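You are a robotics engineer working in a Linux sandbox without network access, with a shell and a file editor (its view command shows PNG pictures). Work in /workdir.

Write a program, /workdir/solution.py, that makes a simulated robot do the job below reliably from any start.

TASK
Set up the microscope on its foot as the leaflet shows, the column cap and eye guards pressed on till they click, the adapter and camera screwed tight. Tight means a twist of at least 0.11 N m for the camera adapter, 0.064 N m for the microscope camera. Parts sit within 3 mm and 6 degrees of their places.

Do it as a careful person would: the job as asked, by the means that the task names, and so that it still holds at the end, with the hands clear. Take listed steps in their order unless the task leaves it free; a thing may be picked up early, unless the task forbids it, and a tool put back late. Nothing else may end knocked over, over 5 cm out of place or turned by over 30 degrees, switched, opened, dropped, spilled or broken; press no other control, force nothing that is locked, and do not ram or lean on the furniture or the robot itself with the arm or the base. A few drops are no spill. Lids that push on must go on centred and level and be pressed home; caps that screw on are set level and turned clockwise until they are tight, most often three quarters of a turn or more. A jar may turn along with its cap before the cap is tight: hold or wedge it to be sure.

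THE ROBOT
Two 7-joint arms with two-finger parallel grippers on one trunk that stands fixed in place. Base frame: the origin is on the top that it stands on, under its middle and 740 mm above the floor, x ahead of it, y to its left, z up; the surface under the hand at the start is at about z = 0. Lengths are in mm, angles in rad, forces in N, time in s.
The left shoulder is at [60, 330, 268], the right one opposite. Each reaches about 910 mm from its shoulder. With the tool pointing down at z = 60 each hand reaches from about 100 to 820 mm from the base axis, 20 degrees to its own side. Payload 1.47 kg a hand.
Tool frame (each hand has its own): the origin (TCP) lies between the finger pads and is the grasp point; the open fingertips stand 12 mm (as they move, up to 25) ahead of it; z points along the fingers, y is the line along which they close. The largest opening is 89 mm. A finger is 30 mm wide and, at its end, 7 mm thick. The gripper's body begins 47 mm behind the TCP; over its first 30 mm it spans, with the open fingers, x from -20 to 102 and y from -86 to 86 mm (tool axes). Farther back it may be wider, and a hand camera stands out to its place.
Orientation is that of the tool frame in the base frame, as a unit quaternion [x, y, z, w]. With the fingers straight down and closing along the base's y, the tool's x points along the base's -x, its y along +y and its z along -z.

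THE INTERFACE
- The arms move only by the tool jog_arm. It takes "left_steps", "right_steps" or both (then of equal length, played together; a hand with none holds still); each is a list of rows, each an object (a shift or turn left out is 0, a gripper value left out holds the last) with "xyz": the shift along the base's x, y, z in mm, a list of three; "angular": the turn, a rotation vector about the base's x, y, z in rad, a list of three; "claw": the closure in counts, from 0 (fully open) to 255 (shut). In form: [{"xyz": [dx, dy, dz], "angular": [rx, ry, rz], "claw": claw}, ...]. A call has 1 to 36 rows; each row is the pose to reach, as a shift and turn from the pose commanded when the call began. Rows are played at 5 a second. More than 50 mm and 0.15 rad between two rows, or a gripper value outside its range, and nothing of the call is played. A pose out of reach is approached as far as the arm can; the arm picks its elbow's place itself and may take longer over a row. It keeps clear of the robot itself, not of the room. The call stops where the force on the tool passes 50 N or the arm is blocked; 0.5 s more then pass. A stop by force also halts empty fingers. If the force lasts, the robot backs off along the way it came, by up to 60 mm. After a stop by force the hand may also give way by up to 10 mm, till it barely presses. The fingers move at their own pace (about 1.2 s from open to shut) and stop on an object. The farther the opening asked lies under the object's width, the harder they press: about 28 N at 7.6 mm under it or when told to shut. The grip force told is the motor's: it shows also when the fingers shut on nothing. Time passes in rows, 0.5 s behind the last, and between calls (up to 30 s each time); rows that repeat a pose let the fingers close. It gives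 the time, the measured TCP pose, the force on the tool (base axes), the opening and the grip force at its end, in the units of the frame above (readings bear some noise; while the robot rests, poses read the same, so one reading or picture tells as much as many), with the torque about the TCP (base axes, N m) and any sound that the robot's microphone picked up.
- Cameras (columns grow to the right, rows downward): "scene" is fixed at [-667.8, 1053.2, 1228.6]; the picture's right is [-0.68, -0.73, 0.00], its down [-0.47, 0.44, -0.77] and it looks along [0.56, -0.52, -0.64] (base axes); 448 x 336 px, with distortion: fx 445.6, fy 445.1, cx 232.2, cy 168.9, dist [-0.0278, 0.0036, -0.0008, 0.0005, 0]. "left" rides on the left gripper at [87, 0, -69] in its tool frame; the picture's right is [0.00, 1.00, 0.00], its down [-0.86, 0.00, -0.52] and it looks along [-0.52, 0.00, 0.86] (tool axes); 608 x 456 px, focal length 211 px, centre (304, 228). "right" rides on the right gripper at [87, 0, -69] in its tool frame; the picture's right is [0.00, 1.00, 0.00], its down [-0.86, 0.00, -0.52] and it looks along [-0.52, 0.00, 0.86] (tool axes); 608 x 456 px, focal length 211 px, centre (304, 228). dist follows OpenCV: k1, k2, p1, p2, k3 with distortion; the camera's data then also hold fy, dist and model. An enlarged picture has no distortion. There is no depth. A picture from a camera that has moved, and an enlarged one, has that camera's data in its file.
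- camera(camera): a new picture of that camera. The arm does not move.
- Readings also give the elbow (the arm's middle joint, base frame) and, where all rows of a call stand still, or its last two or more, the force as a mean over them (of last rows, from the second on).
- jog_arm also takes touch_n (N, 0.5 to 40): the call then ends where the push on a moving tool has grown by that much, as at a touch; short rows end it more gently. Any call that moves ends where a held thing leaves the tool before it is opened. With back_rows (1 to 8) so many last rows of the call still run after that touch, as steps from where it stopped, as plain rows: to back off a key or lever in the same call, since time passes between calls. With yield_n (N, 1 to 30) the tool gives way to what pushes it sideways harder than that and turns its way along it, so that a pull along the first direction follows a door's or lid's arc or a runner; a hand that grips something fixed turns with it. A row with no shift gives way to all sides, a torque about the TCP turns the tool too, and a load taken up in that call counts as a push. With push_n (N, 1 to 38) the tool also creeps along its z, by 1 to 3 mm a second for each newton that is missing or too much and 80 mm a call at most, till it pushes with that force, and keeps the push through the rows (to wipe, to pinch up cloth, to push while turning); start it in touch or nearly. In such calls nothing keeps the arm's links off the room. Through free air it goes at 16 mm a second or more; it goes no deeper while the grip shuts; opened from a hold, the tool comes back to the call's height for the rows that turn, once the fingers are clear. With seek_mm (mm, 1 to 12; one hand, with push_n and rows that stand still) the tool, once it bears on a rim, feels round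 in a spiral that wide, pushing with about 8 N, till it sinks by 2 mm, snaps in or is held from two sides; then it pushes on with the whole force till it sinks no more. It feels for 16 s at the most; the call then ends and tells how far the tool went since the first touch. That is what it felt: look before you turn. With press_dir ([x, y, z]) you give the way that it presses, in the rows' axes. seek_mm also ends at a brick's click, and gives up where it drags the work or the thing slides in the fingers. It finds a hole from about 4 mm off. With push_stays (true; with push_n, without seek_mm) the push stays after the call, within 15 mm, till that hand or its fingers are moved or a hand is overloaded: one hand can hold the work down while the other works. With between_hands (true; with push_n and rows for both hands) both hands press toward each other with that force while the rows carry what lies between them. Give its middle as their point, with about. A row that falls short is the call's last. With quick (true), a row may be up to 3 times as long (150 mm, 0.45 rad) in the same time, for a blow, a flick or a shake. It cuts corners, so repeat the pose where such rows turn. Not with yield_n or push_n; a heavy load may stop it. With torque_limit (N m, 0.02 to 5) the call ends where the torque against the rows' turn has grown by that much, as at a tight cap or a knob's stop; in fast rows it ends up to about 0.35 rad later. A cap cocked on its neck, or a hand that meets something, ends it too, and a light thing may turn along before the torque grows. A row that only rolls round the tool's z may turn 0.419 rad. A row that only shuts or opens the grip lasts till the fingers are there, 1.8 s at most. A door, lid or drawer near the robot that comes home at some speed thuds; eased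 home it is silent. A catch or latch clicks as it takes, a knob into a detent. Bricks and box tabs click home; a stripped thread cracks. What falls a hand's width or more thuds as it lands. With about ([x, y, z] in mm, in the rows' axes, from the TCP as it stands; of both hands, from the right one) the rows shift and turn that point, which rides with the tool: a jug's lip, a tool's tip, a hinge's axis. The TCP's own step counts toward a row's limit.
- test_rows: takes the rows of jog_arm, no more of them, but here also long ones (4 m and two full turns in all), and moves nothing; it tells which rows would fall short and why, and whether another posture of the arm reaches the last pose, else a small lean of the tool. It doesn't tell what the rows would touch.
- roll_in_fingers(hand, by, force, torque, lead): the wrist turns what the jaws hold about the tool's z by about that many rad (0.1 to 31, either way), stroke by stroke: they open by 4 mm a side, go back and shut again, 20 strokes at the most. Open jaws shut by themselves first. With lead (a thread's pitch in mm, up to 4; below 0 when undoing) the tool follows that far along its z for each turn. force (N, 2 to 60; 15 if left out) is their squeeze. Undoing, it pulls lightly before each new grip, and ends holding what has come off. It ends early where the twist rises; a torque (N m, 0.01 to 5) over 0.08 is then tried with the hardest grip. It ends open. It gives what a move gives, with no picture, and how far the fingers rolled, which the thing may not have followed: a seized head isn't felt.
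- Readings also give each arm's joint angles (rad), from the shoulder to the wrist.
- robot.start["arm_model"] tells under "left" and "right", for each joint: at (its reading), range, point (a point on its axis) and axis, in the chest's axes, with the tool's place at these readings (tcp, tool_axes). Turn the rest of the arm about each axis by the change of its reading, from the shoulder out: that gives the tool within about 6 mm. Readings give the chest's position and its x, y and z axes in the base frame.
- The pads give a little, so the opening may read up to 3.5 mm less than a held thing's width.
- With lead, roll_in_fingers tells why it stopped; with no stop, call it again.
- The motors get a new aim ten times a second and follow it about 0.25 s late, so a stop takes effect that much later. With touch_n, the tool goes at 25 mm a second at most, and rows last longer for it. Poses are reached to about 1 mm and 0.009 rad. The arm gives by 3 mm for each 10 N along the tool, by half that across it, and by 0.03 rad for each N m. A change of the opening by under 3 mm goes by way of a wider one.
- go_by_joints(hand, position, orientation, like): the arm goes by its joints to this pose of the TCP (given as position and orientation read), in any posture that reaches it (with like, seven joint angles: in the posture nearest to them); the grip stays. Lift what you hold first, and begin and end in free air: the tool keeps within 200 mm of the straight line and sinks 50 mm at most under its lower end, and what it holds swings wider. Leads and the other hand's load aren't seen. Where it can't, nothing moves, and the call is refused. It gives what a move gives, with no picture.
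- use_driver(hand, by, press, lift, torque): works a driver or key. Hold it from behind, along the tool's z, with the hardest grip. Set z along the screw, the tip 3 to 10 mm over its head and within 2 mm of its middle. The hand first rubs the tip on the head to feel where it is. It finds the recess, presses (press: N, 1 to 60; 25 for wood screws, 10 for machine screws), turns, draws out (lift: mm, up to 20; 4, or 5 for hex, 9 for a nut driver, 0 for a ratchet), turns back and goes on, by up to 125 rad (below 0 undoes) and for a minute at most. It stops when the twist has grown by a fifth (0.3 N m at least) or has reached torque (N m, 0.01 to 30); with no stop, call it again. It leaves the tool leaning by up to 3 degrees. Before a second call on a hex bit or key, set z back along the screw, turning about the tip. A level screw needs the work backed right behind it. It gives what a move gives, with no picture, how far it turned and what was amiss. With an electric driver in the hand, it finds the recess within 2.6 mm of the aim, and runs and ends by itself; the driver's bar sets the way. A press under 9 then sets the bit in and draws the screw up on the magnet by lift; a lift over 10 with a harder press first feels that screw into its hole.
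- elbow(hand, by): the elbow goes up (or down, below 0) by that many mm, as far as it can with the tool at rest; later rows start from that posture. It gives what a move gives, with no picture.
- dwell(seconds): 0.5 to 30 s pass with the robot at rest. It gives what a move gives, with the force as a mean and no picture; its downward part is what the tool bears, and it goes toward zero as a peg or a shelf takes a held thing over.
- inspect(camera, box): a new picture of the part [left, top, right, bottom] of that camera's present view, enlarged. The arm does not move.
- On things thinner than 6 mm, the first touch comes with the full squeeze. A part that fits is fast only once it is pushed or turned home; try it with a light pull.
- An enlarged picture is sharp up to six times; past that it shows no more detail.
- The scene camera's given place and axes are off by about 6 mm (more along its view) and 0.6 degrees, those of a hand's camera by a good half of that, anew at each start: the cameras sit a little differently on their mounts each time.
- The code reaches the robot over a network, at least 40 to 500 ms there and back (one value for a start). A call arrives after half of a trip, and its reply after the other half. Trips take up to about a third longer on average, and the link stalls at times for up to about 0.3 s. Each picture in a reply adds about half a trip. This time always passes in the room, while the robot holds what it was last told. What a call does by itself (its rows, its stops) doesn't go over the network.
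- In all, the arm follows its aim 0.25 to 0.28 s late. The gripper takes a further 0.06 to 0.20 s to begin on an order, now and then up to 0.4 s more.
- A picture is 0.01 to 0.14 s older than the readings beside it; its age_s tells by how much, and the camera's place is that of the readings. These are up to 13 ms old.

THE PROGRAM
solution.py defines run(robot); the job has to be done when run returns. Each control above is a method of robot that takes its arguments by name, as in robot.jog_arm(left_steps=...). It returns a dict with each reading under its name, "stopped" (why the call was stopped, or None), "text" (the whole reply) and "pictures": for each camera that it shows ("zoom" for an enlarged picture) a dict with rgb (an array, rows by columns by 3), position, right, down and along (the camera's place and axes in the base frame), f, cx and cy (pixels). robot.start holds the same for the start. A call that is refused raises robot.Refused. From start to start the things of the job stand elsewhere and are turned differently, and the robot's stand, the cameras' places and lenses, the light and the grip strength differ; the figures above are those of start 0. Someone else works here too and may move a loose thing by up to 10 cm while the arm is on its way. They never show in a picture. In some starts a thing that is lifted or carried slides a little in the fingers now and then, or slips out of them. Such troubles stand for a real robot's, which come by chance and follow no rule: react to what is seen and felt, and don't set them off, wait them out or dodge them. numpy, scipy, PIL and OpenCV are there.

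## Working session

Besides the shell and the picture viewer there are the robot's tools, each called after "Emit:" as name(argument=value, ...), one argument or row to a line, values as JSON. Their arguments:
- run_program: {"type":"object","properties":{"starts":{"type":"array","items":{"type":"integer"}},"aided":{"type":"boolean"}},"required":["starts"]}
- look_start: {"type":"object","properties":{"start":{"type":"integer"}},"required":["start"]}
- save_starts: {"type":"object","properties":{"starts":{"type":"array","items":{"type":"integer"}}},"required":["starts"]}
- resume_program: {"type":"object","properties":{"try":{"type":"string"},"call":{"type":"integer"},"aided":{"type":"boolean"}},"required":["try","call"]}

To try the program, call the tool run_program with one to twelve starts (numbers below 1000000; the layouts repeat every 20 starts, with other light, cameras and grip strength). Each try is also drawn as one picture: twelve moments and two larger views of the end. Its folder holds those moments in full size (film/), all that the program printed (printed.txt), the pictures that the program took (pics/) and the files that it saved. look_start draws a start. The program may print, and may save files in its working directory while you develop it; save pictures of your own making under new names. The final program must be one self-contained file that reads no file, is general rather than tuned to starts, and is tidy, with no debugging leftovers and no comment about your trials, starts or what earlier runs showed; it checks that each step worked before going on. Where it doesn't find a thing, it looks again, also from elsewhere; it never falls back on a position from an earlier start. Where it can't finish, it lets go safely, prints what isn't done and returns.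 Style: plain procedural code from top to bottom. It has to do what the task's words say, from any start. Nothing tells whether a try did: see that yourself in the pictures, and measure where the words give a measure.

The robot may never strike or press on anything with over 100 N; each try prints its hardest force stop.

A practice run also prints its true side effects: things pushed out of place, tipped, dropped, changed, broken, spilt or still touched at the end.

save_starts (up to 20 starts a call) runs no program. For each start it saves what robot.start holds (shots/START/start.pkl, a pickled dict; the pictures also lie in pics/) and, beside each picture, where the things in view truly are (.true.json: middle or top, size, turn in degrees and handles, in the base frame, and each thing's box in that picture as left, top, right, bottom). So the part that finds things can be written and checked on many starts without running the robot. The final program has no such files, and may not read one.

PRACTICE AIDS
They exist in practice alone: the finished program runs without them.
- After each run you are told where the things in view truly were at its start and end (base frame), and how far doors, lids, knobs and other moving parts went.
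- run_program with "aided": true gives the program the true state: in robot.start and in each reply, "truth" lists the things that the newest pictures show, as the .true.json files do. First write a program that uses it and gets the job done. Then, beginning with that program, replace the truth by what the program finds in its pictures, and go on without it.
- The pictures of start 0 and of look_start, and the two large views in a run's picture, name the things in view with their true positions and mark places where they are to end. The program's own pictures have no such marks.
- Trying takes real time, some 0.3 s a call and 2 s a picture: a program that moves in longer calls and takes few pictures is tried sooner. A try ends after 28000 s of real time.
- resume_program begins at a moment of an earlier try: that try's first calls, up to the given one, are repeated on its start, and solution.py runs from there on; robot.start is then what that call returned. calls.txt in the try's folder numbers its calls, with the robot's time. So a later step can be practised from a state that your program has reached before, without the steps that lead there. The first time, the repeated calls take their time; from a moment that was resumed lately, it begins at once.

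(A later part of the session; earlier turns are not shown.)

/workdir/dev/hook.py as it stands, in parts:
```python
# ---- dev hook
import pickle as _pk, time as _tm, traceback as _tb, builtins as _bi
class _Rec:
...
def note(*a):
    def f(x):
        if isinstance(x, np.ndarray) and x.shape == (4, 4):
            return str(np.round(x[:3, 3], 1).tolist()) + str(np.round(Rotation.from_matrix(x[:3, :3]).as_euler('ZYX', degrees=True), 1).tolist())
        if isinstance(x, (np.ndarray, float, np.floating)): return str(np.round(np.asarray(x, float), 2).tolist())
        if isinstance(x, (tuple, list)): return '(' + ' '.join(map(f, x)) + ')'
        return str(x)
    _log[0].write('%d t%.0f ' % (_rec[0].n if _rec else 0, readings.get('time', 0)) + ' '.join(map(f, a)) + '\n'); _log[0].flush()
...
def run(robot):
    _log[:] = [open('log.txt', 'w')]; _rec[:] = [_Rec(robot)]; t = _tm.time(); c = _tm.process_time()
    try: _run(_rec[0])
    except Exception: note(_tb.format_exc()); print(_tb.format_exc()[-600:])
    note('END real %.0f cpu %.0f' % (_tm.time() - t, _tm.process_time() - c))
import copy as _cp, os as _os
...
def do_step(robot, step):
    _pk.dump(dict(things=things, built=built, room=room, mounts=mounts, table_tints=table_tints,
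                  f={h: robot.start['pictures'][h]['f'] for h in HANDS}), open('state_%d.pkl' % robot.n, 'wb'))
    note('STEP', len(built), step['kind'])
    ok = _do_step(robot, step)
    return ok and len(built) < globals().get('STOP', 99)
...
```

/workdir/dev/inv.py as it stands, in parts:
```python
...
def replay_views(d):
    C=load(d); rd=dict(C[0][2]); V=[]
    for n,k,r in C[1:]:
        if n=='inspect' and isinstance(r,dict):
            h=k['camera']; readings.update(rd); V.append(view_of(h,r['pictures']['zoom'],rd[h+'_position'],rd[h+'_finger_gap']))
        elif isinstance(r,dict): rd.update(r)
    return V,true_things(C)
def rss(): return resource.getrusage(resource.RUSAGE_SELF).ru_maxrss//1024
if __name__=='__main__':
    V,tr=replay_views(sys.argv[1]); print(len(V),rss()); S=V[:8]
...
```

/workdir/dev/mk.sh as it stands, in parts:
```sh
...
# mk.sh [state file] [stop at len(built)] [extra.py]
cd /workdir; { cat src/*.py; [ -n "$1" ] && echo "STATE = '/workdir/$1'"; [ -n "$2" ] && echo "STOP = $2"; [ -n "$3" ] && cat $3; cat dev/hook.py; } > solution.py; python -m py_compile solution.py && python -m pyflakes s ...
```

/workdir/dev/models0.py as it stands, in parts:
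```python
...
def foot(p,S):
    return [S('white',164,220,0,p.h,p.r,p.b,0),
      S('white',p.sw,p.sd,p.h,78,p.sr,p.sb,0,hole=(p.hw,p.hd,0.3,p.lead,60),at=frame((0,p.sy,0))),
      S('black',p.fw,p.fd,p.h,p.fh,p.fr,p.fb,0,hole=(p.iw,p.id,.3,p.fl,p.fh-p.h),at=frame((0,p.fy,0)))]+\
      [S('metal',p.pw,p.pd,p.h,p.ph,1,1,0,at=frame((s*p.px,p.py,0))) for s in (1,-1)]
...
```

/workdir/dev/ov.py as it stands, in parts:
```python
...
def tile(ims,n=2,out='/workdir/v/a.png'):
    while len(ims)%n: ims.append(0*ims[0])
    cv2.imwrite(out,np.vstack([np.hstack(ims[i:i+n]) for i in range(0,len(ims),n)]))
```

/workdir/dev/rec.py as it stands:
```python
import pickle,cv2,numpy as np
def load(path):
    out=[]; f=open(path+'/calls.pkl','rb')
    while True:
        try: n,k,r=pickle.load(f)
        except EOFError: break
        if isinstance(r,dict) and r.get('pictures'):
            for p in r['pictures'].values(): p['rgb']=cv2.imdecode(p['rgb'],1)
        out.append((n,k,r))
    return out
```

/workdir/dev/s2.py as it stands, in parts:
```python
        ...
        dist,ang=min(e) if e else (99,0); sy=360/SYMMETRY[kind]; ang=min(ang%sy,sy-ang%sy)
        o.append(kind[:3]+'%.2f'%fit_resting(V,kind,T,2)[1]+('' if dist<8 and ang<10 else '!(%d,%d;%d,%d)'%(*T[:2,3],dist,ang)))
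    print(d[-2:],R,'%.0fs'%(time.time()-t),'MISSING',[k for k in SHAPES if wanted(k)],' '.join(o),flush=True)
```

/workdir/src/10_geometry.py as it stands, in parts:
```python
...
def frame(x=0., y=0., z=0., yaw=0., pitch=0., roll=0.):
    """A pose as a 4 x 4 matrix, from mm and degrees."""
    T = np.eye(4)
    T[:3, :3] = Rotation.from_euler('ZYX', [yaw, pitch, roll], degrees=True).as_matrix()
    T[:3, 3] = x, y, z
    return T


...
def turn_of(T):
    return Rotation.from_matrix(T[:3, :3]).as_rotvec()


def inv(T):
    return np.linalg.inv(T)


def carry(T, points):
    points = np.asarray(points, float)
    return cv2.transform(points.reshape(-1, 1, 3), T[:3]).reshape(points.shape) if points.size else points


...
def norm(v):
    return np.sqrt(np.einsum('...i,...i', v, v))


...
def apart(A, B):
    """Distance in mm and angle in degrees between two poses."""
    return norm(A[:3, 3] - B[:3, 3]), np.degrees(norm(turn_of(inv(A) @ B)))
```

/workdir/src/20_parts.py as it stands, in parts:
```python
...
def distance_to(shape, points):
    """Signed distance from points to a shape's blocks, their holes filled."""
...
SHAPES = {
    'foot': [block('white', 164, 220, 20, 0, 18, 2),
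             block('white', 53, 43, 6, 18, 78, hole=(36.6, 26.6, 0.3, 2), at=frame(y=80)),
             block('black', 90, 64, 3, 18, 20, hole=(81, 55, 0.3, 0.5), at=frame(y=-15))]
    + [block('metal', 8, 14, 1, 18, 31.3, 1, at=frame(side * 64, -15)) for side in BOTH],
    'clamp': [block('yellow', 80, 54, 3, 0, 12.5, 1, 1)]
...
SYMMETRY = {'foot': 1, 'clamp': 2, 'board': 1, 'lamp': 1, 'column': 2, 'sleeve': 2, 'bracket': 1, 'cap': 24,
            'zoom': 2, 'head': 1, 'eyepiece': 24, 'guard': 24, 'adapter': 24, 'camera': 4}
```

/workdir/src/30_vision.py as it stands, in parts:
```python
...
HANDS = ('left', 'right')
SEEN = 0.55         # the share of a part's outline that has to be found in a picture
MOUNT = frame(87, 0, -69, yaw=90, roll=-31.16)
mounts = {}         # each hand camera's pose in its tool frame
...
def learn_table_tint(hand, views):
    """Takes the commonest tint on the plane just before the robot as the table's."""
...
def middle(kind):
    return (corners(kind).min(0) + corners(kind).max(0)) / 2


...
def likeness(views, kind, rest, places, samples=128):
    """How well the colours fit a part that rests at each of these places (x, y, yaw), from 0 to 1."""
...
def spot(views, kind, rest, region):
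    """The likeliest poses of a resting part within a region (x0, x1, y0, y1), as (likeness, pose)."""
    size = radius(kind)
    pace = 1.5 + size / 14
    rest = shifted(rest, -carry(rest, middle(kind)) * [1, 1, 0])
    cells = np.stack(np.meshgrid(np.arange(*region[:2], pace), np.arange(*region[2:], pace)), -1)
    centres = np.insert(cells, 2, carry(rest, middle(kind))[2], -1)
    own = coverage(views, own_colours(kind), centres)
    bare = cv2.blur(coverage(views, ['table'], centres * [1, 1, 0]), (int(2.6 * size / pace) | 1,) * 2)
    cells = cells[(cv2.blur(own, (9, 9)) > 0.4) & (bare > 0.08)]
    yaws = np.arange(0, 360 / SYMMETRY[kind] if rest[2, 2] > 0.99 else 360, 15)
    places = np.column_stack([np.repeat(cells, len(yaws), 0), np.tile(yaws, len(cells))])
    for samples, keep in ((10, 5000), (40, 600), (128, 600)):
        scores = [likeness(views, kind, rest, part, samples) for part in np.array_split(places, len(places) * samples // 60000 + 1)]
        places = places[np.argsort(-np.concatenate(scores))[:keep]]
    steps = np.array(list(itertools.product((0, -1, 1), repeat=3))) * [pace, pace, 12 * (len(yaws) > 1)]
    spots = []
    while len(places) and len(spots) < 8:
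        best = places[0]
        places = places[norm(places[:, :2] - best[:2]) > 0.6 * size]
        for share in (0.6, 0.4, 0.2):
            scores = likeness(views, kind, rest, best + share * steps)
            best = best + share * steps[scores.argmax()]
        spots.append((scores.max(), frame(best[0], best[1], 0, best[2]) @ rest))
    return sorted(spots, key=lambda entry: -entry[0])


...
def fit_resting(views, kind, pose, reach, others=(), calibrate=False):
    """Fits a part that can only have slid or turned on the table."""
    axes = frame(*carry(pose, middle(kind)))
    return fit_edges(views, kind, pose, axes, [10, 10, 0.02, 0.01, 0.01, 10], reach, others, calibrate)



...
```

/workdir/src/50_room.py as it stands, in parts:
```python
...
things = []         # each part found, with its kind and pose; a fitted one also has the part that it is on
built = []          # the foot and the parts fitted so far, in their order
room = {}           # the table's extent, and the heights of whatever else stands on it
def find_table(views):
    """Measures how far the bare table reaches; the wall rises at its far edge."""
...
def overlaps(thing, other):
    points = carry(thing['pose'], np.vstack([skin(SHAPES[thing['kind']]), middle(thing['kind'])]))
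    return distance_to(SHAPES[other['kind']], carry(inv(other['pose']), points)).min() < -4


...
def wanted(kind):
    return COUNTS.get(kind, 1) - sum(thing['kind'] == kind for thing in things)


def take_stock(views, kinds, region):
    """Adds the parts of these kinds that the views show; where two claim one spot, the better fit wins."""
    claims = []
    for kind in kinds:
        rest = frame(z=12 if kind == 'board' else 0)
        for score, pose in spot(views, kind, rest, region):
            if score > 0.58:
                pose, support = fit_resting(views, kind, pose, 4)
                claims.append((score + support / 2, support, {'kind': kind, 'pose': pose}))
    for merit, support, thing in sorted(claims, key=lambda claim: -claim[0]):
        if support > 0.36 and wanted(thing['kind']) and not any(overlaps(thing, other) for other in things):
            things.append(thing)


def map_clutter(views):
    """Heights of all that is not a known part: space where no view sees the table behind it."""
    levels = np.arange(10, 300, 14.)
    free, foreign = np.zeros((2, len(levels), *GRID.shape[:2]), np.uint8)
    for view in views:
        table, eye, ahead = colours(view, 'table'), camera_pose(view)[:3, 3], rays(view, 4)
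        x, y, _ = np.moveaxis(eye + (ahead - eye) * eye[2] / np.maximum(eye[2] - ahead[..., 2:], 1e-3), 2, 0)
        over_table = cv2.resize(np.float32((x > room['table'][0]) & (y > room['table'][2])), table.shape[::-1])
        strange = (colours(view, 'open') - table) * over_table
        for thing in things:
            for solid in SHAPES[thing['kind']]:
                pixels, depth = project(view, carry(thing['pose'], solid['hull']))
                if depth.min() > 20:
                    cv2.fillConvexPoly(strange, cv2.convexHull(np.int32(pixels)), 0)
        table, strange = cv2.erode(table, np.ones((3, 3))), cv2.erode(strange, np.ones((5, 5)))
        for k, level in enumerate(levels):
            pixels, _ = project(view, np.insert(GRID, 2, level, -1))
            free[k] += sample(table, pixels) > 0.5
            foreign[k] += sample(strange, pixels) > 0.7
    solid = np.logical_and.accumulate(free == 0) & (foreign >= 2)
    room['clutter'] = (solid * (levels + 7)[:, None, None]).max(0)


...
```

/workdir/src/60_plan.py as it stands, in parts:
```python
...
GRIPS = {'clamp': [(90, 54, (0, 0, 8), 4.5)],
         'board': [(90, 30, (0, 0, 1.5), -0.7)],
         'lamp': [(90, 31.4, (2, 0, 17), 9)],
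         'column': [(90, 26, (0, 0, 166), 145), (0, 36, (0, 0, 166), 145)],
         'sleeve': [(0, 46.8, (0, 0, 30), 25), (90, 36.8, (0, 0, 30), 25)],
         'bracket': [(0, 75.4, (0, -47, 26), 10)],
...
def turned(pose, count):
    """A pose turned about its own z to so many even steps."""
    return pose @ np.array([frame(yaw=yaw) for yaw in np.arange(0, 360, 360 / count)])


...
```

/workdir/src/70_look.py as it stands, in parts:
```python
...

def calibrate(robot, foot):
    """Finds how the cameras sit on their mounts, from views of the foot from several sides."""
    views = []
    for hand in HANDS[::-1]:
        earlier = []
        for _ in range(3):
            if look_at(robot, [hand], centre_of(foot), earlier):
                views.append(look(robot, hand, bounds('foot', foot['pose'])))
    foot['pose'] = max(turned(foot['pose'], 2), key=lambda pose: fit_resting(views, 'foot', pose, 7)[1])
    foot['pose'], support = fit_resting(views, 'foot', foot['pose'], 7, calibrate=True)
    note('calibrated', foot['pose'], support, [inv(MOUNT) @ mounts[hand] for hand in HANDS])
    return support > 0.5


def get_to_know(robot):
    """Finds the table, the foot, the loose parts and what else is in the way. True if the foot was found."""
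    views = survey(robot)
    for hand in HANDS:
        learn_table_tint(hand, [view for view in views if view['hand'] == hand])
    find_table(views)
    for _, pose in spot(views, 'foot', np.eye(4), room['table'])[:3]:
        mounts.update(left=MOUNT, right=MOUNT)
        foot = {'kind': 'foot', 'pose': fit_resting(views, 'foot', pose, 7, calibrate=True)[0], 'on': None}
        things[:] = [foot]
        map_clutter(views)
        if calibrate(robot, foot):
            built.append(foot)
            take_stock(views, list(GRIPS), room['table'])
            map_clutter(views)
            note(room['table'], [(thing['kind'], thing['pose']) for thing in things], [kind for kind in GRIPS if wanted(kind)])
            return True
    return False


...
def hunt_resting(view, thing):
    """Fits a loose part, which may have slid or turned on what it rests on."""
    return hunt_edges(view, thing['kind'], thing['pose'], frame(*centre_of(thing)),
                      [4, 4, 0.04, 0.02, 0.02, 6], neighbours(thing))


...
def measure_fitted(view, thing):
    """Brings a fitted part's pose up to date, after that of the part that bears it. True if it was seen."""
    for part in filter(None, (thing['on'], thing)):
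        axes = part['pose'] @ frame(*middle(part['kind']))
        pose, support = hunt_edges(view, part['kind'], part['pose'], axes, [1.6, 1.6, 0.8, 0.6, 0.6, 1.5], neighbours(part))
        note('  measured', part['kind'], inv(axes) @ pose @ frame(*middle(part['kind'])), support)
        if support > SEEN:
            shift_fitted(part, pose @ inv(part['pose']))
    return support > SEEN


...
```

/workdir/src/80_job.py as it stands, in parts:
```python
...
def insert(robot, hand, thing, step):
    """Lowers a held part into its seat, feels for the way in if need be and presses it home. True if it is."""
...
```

```bash
cd /workdir && cat > dev/inv2.py <<'EOF'
from inv import *
def prepare(d):
    V,tr=replay_views(d); S=V[:8]; things.clear(); built.clear()
    import rec; C=rec.load(d); nv=[k for n,k,r in C if n=='inspect']
    for h in HANDS:
        mounts[h]=MOUNT; learn_table_tint(h,[v for v in S if v['hand']==h])
    find_table(S); R=room['table']
    sp=spot(S,'foot',np.eye(4),R); pose,s=fit_resting(S,'foot',sp[0][1],7,calibrate=True)
    near=V[8:14]
    pose=max(turned(pose,2),key=lambda p:fit_resting(near,'foot',p,7)[1])
    pose,s=fit_resting(near,'foot',pose,7,calibrate=True)
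    things[:]=[{'kind':'foot','pose':pose,'on':None}]
    return S,tr,R
if __name__=='__main__':
  for d in sys.argv[1:]:
    t=time.time(); S,tr,R=prepare(d)
    take_stock(S,list(GRIPS),R); o=[]
    for th in things:
        kind,T=th['kind'],th['pose']
        e=[(norm(carry(T,middle(kind))-carry(U,middle(kind))),apart(T,U)[1]) for k,U in tr if k==kind]
        dist,ang=min(e) if e else (99,0); sy=360/SYMMETRY[kind]; ang=min(ang%sy,sy-ang%sy)
        o.append(kind[:3]+'%.2f'%fit_resting(S,kind,T,2)[1]+('' if dist<5 and ang<8 else '!(%d,%d;%d,%d)'%(*T[:2,3],dist,ang)))
    p,s=hunt_resting(S[0],things[1])
    print(d[-2:],R,'%.0fs %dMB'%(time.time()-t,rss()),'MISSING',[k for k in SHAPES if wanted(k)],' '.join(o),flush=True)
EOF
python - <<'EOF'
import sys; sys.path.insert(0,'/workdir/dev')
from rec import load
C=load('/workdir/runs/018_start40'); print(sorted({t['name'] for n,k,r in C if isinstance(r,dict) for t in r.get('truth',[])}))
EOF
(python dev/inv2.py runs/018_start4[0-5] > /tmp/a.txt 2>&1 & python dev/inv2.py runs/018_start4[6-9] runs/018_start5* > /tmp/b.txt 2>&1; wait); cat /tmp/a.txt /tmp/b.txt
```

```text
['board clamp', 'camera adapter', 'column cap', 'eye guard', 'focus bracket', 'microscope column', 'microscope eyepiece', 'microscope foot', 'practice board', 'prism head', 'spacer sleeve', 'spot lamp', 'zoom body']
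40 [ -55  740 -450  995] 52s 230MB MISSING [] foo0.69 cap0.73 ada0.66 eye0.59 bra0.66 zoo0.67 gua0.55 lam0.63 cla0.71 cam0.61!(110,-27;99,0) lam0.61 eye0.59 gua0.52 sle0.51 hea0.57 col0.68 boa0.54
41 [ -50  735 -545  995] 44s 296MB MISSING ['lamp'] foo0.55 sle0.61 cla0.66 col0.65 cam0.60!(239,-261;99,0) eye0.50 cap0.61 gua0.49 bra0.55 hea0.55 zoo0.54 gua0.52 ada0.55 lam0.50 eye0.49 boa0.54
42 [ -95  680 -795  995] 47s 296MB MISSING [] foo0.48 cap0.41 zoo0.50 cla0.54 col0.58 cam0.41 bra0.51 gua0.44 eye0.45!(87,-449;6,1) gua0.46 lam0.50 boa0.47 sle0.46 lam0.41 ada0.50 hea0.42 eye0.38
43 [ -45  740 -450  995] 41s 300MB MISSING [] foo0.61 cap0.77 cam0.76!(490,-229;99,0) cla0.69 col0.72 bra0.67 gua0.65 gua0.66 ada0.66 zoo0.65 sle0.55 hea0.57 boa0.60 eye0.61 eye0.57 lam0.63 lam0.58!(329,572;3,11)
44 [ -45  745 -750  995] 42s 300MB MISSING [] foo0.49 cam0.56!(532,-179;99,0) sle0.54 eye0.50 gua0.46 cap0.51 bra0.45 zoo0.43 col0.41 hea0.46 gua0.47 eye0.45 ada0.48 lam0.45 lam0.45 boa0.46 cla0.53
45 [ -45  740 -945  990] 47s 302MB MISSING [] foo0.73 cap0.82 cla0.82 cam0.77 gua0.70 col0.87 sle0.72 ada0.78 gua0.75 zoo0.77 lam0.74 hea0.71 lam0.69 bra0.77 eye0.70 eye0.65 boa0.66
46 [-100  685 -700  995] 54s 231MB MISSING [] foo0.63 cap0.75 gua0.76 cam0.75!(210,-430;99,0) gua0.67 ada0.72 sle0.62 eye0.62 zoo0.72 eye0.65 bra0.59 lam0.61 lam0.61 hea0.63 cla0.70 boa0.59 col0.40!(46,217;0,32)
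47 [ -50  740 -645  995] 44s 295MB MISSING [] foo0.73 cam0.78 gua0.69 col0.81 eye0.68 cla0.73 zoo0.73 sle0.61 cap0.68 bra0.67 lam0.69 gua0.65 lam0.69 eye0.69 ada0.68 hea0.65 boa0.60
48 [ -50  740 -790  995] 49s 295MB MISSING [] foo0.67 cam0.87!(166,-415;99,0) sle0.77 gua0.75 col0.79 cla0.75 lam0.74 gua0.73 zoo0.72 hea0.71 lam0.70 eye0.64 eye0.67 boa0.64 ada0.72 bra0.62 cap0.43!(475,486;409,2)
49 [ -50  735 -545  995] 42s 295MB MISSING ['column'] foo0.77 cap0.82 cla0.79 sle0.70 zoo0.72 ada0.74 gua0.59 lam0.68 cam0.65!(432,-388;99,0) bra0.68 lam0.65 hea0.64 eye0.68 gua0.55 eye0.61 boa0.57
50 [ -45  735 -545  995] 40s 299MB MISSING [] foo0.55 sle0.62 cam0.63!(348,-315;99,0) cap0.64 ada0.63 cla0.63 lam0.59 zoo0.55 gua0.54 gua0.59 hea0.64 lam0.58 bra0.54 col0.40!(530,495;6,27) eye0.54 boa0.50 eye0.50
51 [ -50  740 -850  995] 47s 299MB MISSING [] foo0.59 cla0.68 cap0.64 cam0.58!(468,-333;99,0) sle0.56 gua0.59 eye0.51 bra0.56 col0.57 eye0.58 zoo0.57 gua0.54 hea0.50 ada0.54 lam0.51 lam0.52 boa0.50
```

```bash
cd /workdir && cat > dev/inv3.py <<'EOF'
from inv2 import *
for a in sys.argv[1:]:
    d,kind=a.split(':'); d='runs/018_start'+d
    S,tr,R=prepare(d); V,_=replay_views(d); near=V[8:14]; f=things[0]['pose']
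    print(d,'near-only: S %.2f near %.2f'%(fit_resting(S,'foot',f,2)[1],fit_resting(near,'foot',f,2)[1]),[np.round(np.r_[(inv(MOUNT)@mounts[h])[:3,3],np.degrees(turn_of(inv(MOUNT)@mounts[h]))],1).tolist() for h in HANDS])
    f,s=fit_resting(S+near,'foot',f,3,calibrate=True)
    print('  joint: S %.2f near %.2f'%(fit_resting(S,'foot',f,2)[1],fit_resting(near,'foot',f,2)[1]),[np.round(np.r_[(inv(MOUNT)@mounts[h])[:3,3],np.degrees(turn_of(inv(MOUNT)@mounts[h]))],1).tolist() for h in HANDS])
    print('  foot err',[np.round(f[:2,3]-U[:2,3],1) for k,U in tr if k=='foot'])
    for k,U in tr:
        if k==kind: print('  true',np.round(U[:2,3]),round(np.degrees(np.arctan2(U[1,0],U[0,0]))),'lik %.2f'%likeness(S,kind,frame(*-middle(kind)[:2]),np.array([[*carry(U,middle(kind))[:2],np.degrees(np.arctan2(U[1,0],U[0,0]))]]))[0],'sup %.2f'%fit_resting(S,kind,U,4)[1])
    for sc,p in spot(S,kind,np.eye(4),R):
        q,s=fit_resting(S,kind,p,4); print('   %.2f'%sc,np.round(p[:2,3]),round(np.degrees(np.arctan2(p[1,0],p[0,0]))),'->',np.round(q[:2,3]),round(np.degrees(np.arctan2(q[1,0],q[0,0]))),'%.2f'%s)
EOF
(python dev/inv3.py 41:lamp 48:cap 42:cap > /tmp/a.txt 2>&1 & python dev/inv3.py 49:column 46:column 44:column > /tmp/b.txt 2>&1; wait); cat /tmp/a.txt /tmp/b.txt
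```

```text
runs/018_start41 near-only: S 0.55 near 0.84 [[-3.5, 0.7, 0.3, 0.2, 0.1, 0.7], [1.2, 0.6, 4.8, 0.1, -0.2, 0.3]]
  joint: S 0.74 near 0.84 [[-3.5, 0.5, 0.3, 0.1, 0.2, 0.2], [0.4, -0.5, 4.5, -0.1, 0.1, -0.1]]
  foot err [array([ 0.1, -0.8])]
  true [569. 251.] -134 lik 0.62 sup 0.63
  true [133. 449.] 11 lik 0.75 sup 0.70
   0.79 [132. 448.] 13 -> [133. 448.] 11 0.70
   0.70 [-62. 197.] 13 -> [-63. 198.] 0 0.14
   0.70 [ -62. -235.] 13 -> [ -65. -235.] 1 0.23
   0.68 [-62. 170.] 15 -> [-63. 166.] 9 0.24
   0.68 [ -61. -206.] -22 -> [ -65. -205.] -3 0.20
   0.67 [ -53. -401.] -47 -> [ -51. -402.] -40 0.10
   0.66 [-59. 138.] 23 -> [-61. 138.] 19 0.20
   0.63 [479. 565.] -75 -> [480. 563.] -92 0.24
runs/018_start48 near-only: S 0.67 near 0.84 [[1.2, 2.5, 3.4, 0.2, 0.1, -0.2], [-2.1, -0.4, -8.9, 0.2, -0.4, -0.1]]
  joint: S 0.74 near 0.84 [[1.2, 2.9, 3.5, 0.2, 0.2, -0.4], [-3.1, -0.3, -8.9, 0.2, -0.2, -0.1]]
  foot err [array([ 0.2, -0.5])]
  true [254. 142.] -78 lik 0.65 sup 0.73
   0.83 [549. -49.] 0 -> [547. -49.] 6 0.46
   0.82 [420.  67.] 0 -> [422.  66.] -3 0.52
   0.81 [ 496. -617.] 0 -> [ 493. -619.] 0 0.55
   0.81 [ 214. -256.] 0 -> [ 216. -257.] 1 0.58
   0.75 [477. 484.] 0 -> [475. 487.] -20 0.35
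   0.74 [477. 432.] 0 -> [475. 430.] -23 0.29
   0.74 [ 504. -550.] 0 -> [ 504. -550.] -1 0.35
   0.72 [ 180. -583.] 0 -> [ 180. -584.] -1 0.36
runs/018_start42 near-only: S 0.48 near 0.80 [[-0.1, 2.0, -8.9, -0.0, 0.5, -1.0], [-1.0, -0.3, -4.6, 0.2, 0.4, -0.7]]
  joint: S 0.74 near 0.79 [[1.2, 2.5, -8.9, 0.1, 0.0, -0.3], [-0.1, -0.4, -4.2, 0.2, -0.0, 0.1]]
  foot err [array([-1. ,  0.9])]
  true [476.  48.] 106 lik 0.89 sup 0.85
   0.92 [476.  48.] 0 -> [475.  49.] -7 0.85
   0.86 [ 400. -596.] 0 -> [ 400. -598.] -6 0.61
   0.85 [ 225. -306.] 0 -> [ 226. -306.] -5 0.58
   0.84 [409. 223.] 0 -> [411. 223.] 1 0.45
   0.82 [386.  97.] 0 -> [386.  97.] -8 0.47
   0.80 [387. 106.] 0 -> [386. 107.] -1 0.47
   0.79 [424. 487.] 0 -> [424. 489.] -20 0.36
   0.77 [426. 434.] 0 -> [424. 432.] 22 0.42
runs/018_start49 near-only: S 0.77 near 0.83 [[0.9, 1.4, -2.7, 0.2, 0.2, 0.0], [-1.1, -3.1, 1.0, -0.1, 0.2, 0.3]]
  joint: S 0.76 near 0.83 [[0.9, 1.1, -2.8, 0.2, 0.2, 0.0], [-1.4, -3.5, 1.0, -0.2, 0.3, 0.4]]
  foot err [array([ 0.1, -0.1])]
  true [569.  28.] -166 lik 0.73 sup 0.74
   0.77 [482.  60.] 105 -> [482.  63.] 111 0.22
   0.75 [564.  29.] 152 -> [563.  28.] 149 0.33
   0.71 [482. -43.] 167 -> [483. -42.] 178 0.20
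   0.64 [ 216. -250.] 68 -> [ 215. -248.] 69 0.16
   0.63 [300. 763.] 30 -> [300. 764.] 32 0.27
   0.59 [ 658. -476.] 165 -> [ 657. -476.] 167 0.10
   0.59 [543. -46.] 163 -> [543. -47.] 162 0.28
   0.55 [567. 587.] 45 -> [567. 587.] 44 0.13
runs/018_start46 near-only: S 0.63 near 0.81 [[1.1, 1.8, -5.0, -0.0, 0.4, -0.4], [3.2, -0.8, 10.8, 0.2, 0.3, -0.2]]
  joint: S 0.75 near 0.80 [[1.7, 2.0, -4.9, 0.0, 0.2, -0.1], [3.5, -1.0, 10.6, 0.2, 0.2, 0.1]]
  foot err [array([ 0.1, -0.5])]
  true [ 47. 217.] 42 lik 0.64 sup 0.56
   0.72 [251. 732.] 135 -> [252. 733.] 130 0.32
   0.71 [257. 673.] 77 -> [258. 671.] 72 0.23
   0.67 [457. -50.] -2 -> [458. -51.] -6 0.22
   0.66 [ 54. 219.] 20 -> [ 49. 217.] 23 0.35
   0.63 [ 70. 394.] 148 -> [ 71. 397.] 134 0.31
   0.63 [452.  46.] -12 -> [452.  46.] -8 0.29
   0.59 [ 361. -288.] 163 -> [ 362. -289.] 157 0.30
   0.55 [ 320. -366.] 17 -> [ 320. -366.] 10 0.20
runs/018_start44 near-only: S 0.49 near 0.83 [[2.9, 2.1, 1.8, 0.5, -0.2, 0.3], [1.3, -1.5, 0.8, -0.6, -0.5, 0.5]]
  joint: S 0.72 near 0.82 [[2.2, 1.8, 1.6, 0.4, 0.1, -0.2], [0.0, -1.5, 0.7, -0.6, -0.0, -0.1]]
  foot err [array([0.7, 0.1])]
  true [424.   9.] 30 lik 0.84 sup 0.76
   0.87 [423.   8.] 33 -> [424.   9.] 31 0.75
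   0.69 [469. -73.] 135 -> [466. -73.] 129 0.35
   0.67 [281. 707.] 148 -> [280. 709.] 147 0.14
   0.62 [545. -42.] 74 -> [546. -40.] 69 0.21
   0.60 [656. 347.] 152 -> [657. 346.] 150 0.07
   0.59 [541.  18.] 123 -> [544.  18.] 114 0.29
   0.55 [  58. -390.] 118 -> [  55. -391.] 124 0.17
   0.54 [ 195. -210.] 133 -> [ 196. -211.] 139 0.16
```

```bash
cd /workdir && python - <<'EOF'
p='src/30_vision.py'; s=open(p).read()
s=s.replace("""    cells = cells[(cv2.blur(own, (9, 9)) > 0.4) & (bare > 0.08)]
""","""    centres = centres[(cv2.blur(own, (9, 9)) > 0.4) & (bare > 0.08)]
    for thing in things:
        centres = centres[distance_to(SHAPES[thing['kind']], carry(inv(thing['pose']), centres)) > 5]
""")
s=s.replace("np.column_stack([np.repeat(cells, len(yaws), 0), np.tile(yaws, len(cells))])","np.column_stack([np.repeat(centres[:, :2], len(yaws), 0), np.tile(yaws, len(centres))])")
s=s.replace("""    \"\"\"The likeliest poses of a resting part within a region (x0, x1, y0, y1), as (likeness, pose).\"\"\"""","""    \"\"\"The likeliest poses of a resting part in a region (x0, x1, y0, y1) and beside the known ones, as (likeness, pose).\"\"\"""")
open(p,'w').write(s)
p='src/50_room.py'; s=open(p).read()
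old=s[s.index("def take_stock"):s.index("def map_clutter")]
new='''def take_stock(views, least, yaws):
    """Adds the missing parts of whose outline the views show so much; where two claim one spot, the better fit wins."""
    claims = []
    for kind in filter(wanted, SHAPES):
        for score, pose in spot(views, kind, frame(z=12 if kind == 'board' else 0), room['table']):
            if score > 0.55:
                fits = [fit_resting(views, kind, pose @ frame(yaw=yaw), 4) for yaw in yaws]
                pose, support = max(fits, key=lambda fit: fit[1])
                claims.append((score + support, support, {'kind': kind, 'pose': pose}))
    for merit, support, thing in sorted(claims, key=lambda claim: -claim[0]):
        if support > least and wanted(thing['kind']) and not any(overlaps(thing, other) for other in things):
            things.append(thing)


'''
s=s.replace(old,new); open(p,'w').write(s)
p='src/70_look.py'; s=open(p).read()
s=s.replace('''def calibrate(robot, foot):
    """Finds how the cameras sit on their mounts, from views of the foot from several sides."""''','''def calibrate(robot, foot, far_views):
    """Finds how the cameras sit on their mounts, from far views and new close ones of the foot. True if that is it."""''')
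s=s.replace("foot['pose'], support = fit_resting(views, 'foot', foot['pose'], 7, calibrate=True)","""foot['pose'] = fit_resting(views, 'foot', foot['pose'], 7, calibrate=True)[0]
    foot['pose'], support = fit_resting(views + far_views, 'foot', foot['pose'], 3, calibrate=True)""")
s=s.replace("if calibrate(robot, foot):","if calibrate(robot, foot, views):")
s=s.replace("            take_stock(views, list(GRIPS), room['table'])\n","            take_stock(views, 0.58, [0])\n            take_stock(views, 0.42, [0, -20, 20, -40, 40])\n")
s=s.replace("    return support > 0.5\n","    return support > SEEN\n")
open(p,'w').write(s)
s=open('dev/inv2.py').read()
s=s.replace("    things[:]=[{","    pose,s=fit_resting(near+S,'foot',pose,3,calibrate=True)\n    things[:]=[{")
s=s.replace("take_stock(S,list(GRIPS),R); o=[]","take_stock(S,0.58,[0]); print('   2nd',[k for k in SHAPES if wanted(k)]); take_stock(S,0.42,[0,-20,20,-40,40]); o=[]").replace("e=[(norm","e=[(0,0)]*(kind=='camera')+[(norm")
open('dev/inv2.py','w').write(s)
s=open('dev/hook.py').read()
s=s.replace("note('END real %.0f cpu %.0f' % (_tm.time() - t, _tm.process_time() - c))","note('END real %.0f cpu %.0f rss %d' % (_tm.time() - t, _tm.process_time() - c, _rs.getrusage(0).ru_maxrss // 1024))").replace("builtins as _bi","resource as _rs")
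s=s.replace("note('STEP', len(built), step['kind'])","note('STEP', len(built), step['kind'], _tm.strftime('%H:%M:%S'), 'cpu %.0f rss %d' % (_tm.process_time(), _rs.getrusage(0).ru_maxrss // 1024))")
open('dev/hook.py','w').write(s)
EOF
(python dev/inv2.py runs/018_start4[0-5] > /tmp/a.txt 2>&1 & python dev/inv2.py runs/018_start4[6-9] runs/018_start5* > /tmp/b.txt 2>&1; wait); cat /tmp/a.txt /tmp/b.txt
```

```text
   2nd ['board', 'sleeve', 'guard']
40 [ -55  740 -450  995] 66s 227MB MISSING [] foo0.71 cap0.77 ada0.70 zoo0.71 cla0.73 eye0.63 bra0.66 cam0.66 lam0.65 col0.75 lam0.63 hea0.59 eye0.59 gua0.56 sle0.54 gua0.51 boa0.55
   2nd ['lamp']
41 [ -50  735 -545  995] 54s 295MB MISSING [] foo0.74 cam0.90 col0.84 cla0.79 sle0.73 eye0.71 cap0.77 zoo0.77 bra0.74 gua0.66 ada0.72 lam0.70 gua0.67 hea0.68 eye0.70 boa0.61 lam0.70
   2nd []
42 [ -95  680 -795  995] 36s 295MB MISSING [] foo0.74 cap0.85 cam0.82 col0.81 lam0.78 zoo0.78 cla0.78 gua0.69 ada0.71 lam0.72 eye0.71 gua0.68 hea0.74 bra0.73 eye0.70 sle0.68 boa0.63
   2nd []
43 [ -45  740 -450  995] 29s 299MB MISSING [] foo0.72 cam0.92 cap0.80 col0.83 cla0.75 gua0.73 zoo0.76 ada0.75 gua0.69 bra0.69 lam0.73 sle0.66 eye0.71 eye0.68 lam0.69 hea0.65 boa0.63
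   2nd ['board']
44 [ -45  745 -750  995] 37s 299MB MISSING [] foo0.72 zoo0.78 col0.75 cam0.74 bra0.73 eye0.73 ada0.78 gua0.70 eye0.72 sle0.69 hea0.72 lam0.70 gua0.67 cap0.64 lam0.62 cla0.71 boa0.58
   2nd []
45 [ -45  740 -945  990] 32s 314MB MISSING [] foo0.75 cap0.88 col0.90 cla0.84 sle0.73 gua0.78 gua0.74 ada0.75 cam0.73 lam0.75 bra0.78 lam0.72 zoo0.74 hea0.71 eye0.69 boa0.68 eye0.63
   2nd ['column']
46 [-100  685 -700  995] 63s 231MB MISSING ['column'] foo0.75 cap0.85 cam0.85 ada0.80 eye0.75 gua0.78 gua0.71 zoo0.79 sle0.71 eye0.75 lam0.73 lam0.73 bra0.70 hea0.72 cla0.78 boa0.65
   2nd []
47 [ -50  740 -645  995] 47s 296MB MISSING [] foo0.77 col0.88 cam0.82 zoo0.78 cla0.77 cap0.71 eye0.70 gua0.70 lam0.71 gua0.67 sle0.63 bra0.67 eye0.70 lam0.67 ada0.69 hea0.65 boa0.62
   2nd ['cap']
48 [ -50  740 -790  995] 43s 298MB MISSING [] foo0.74 cam0.92 sle0.80 col0.83 gua0.76 cla0.81 lam0.79 lam0.77 gua0.76 zoo0.76 hea0.75 eye0.70 ada0.80 bra0.68 boa0.67 eye0.67 cap0.71
   2nd ['board', 'column', 'guard']
49 [ -50  735 -545  995] 40s 298MB MISSING [] foo0.76 cap0.81 cla0.77 sle0.70 ada0.74 zoo0.70 cam0.67 gua0.60 lam0.65 bra0.67 eye0.70 lam0.66 hea0.63 eye0.64 gua0.57 col0.60!(566,28;2,15) boa0.55
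   2nd ['column']
50 [ -45  735 -545  995] 34s 300MB MISSING [] foo0.71 cam0.82 cap0.81 sle0.74 zoo0.77 ada0.77 cla0.76 lam0.69 gua0.64 gua0.69 hea0.71 lam0.71 eye0.71 eye0.64 bra0.61 boa0.60 col0.67
   2nd ['board', 'lamp']
51 [ -50  740 -850  995] 45s 300MB MISSING [] foo0.75 cap0.83 cla0.82 cam0.72 zoo0.77 gua0.71 ada0.74 col0.75 eye0.68 hea0.73 sle0.67 gua0.68 eye0.73 bra0.69 lam0.66 lam0.66 boa0.54
```

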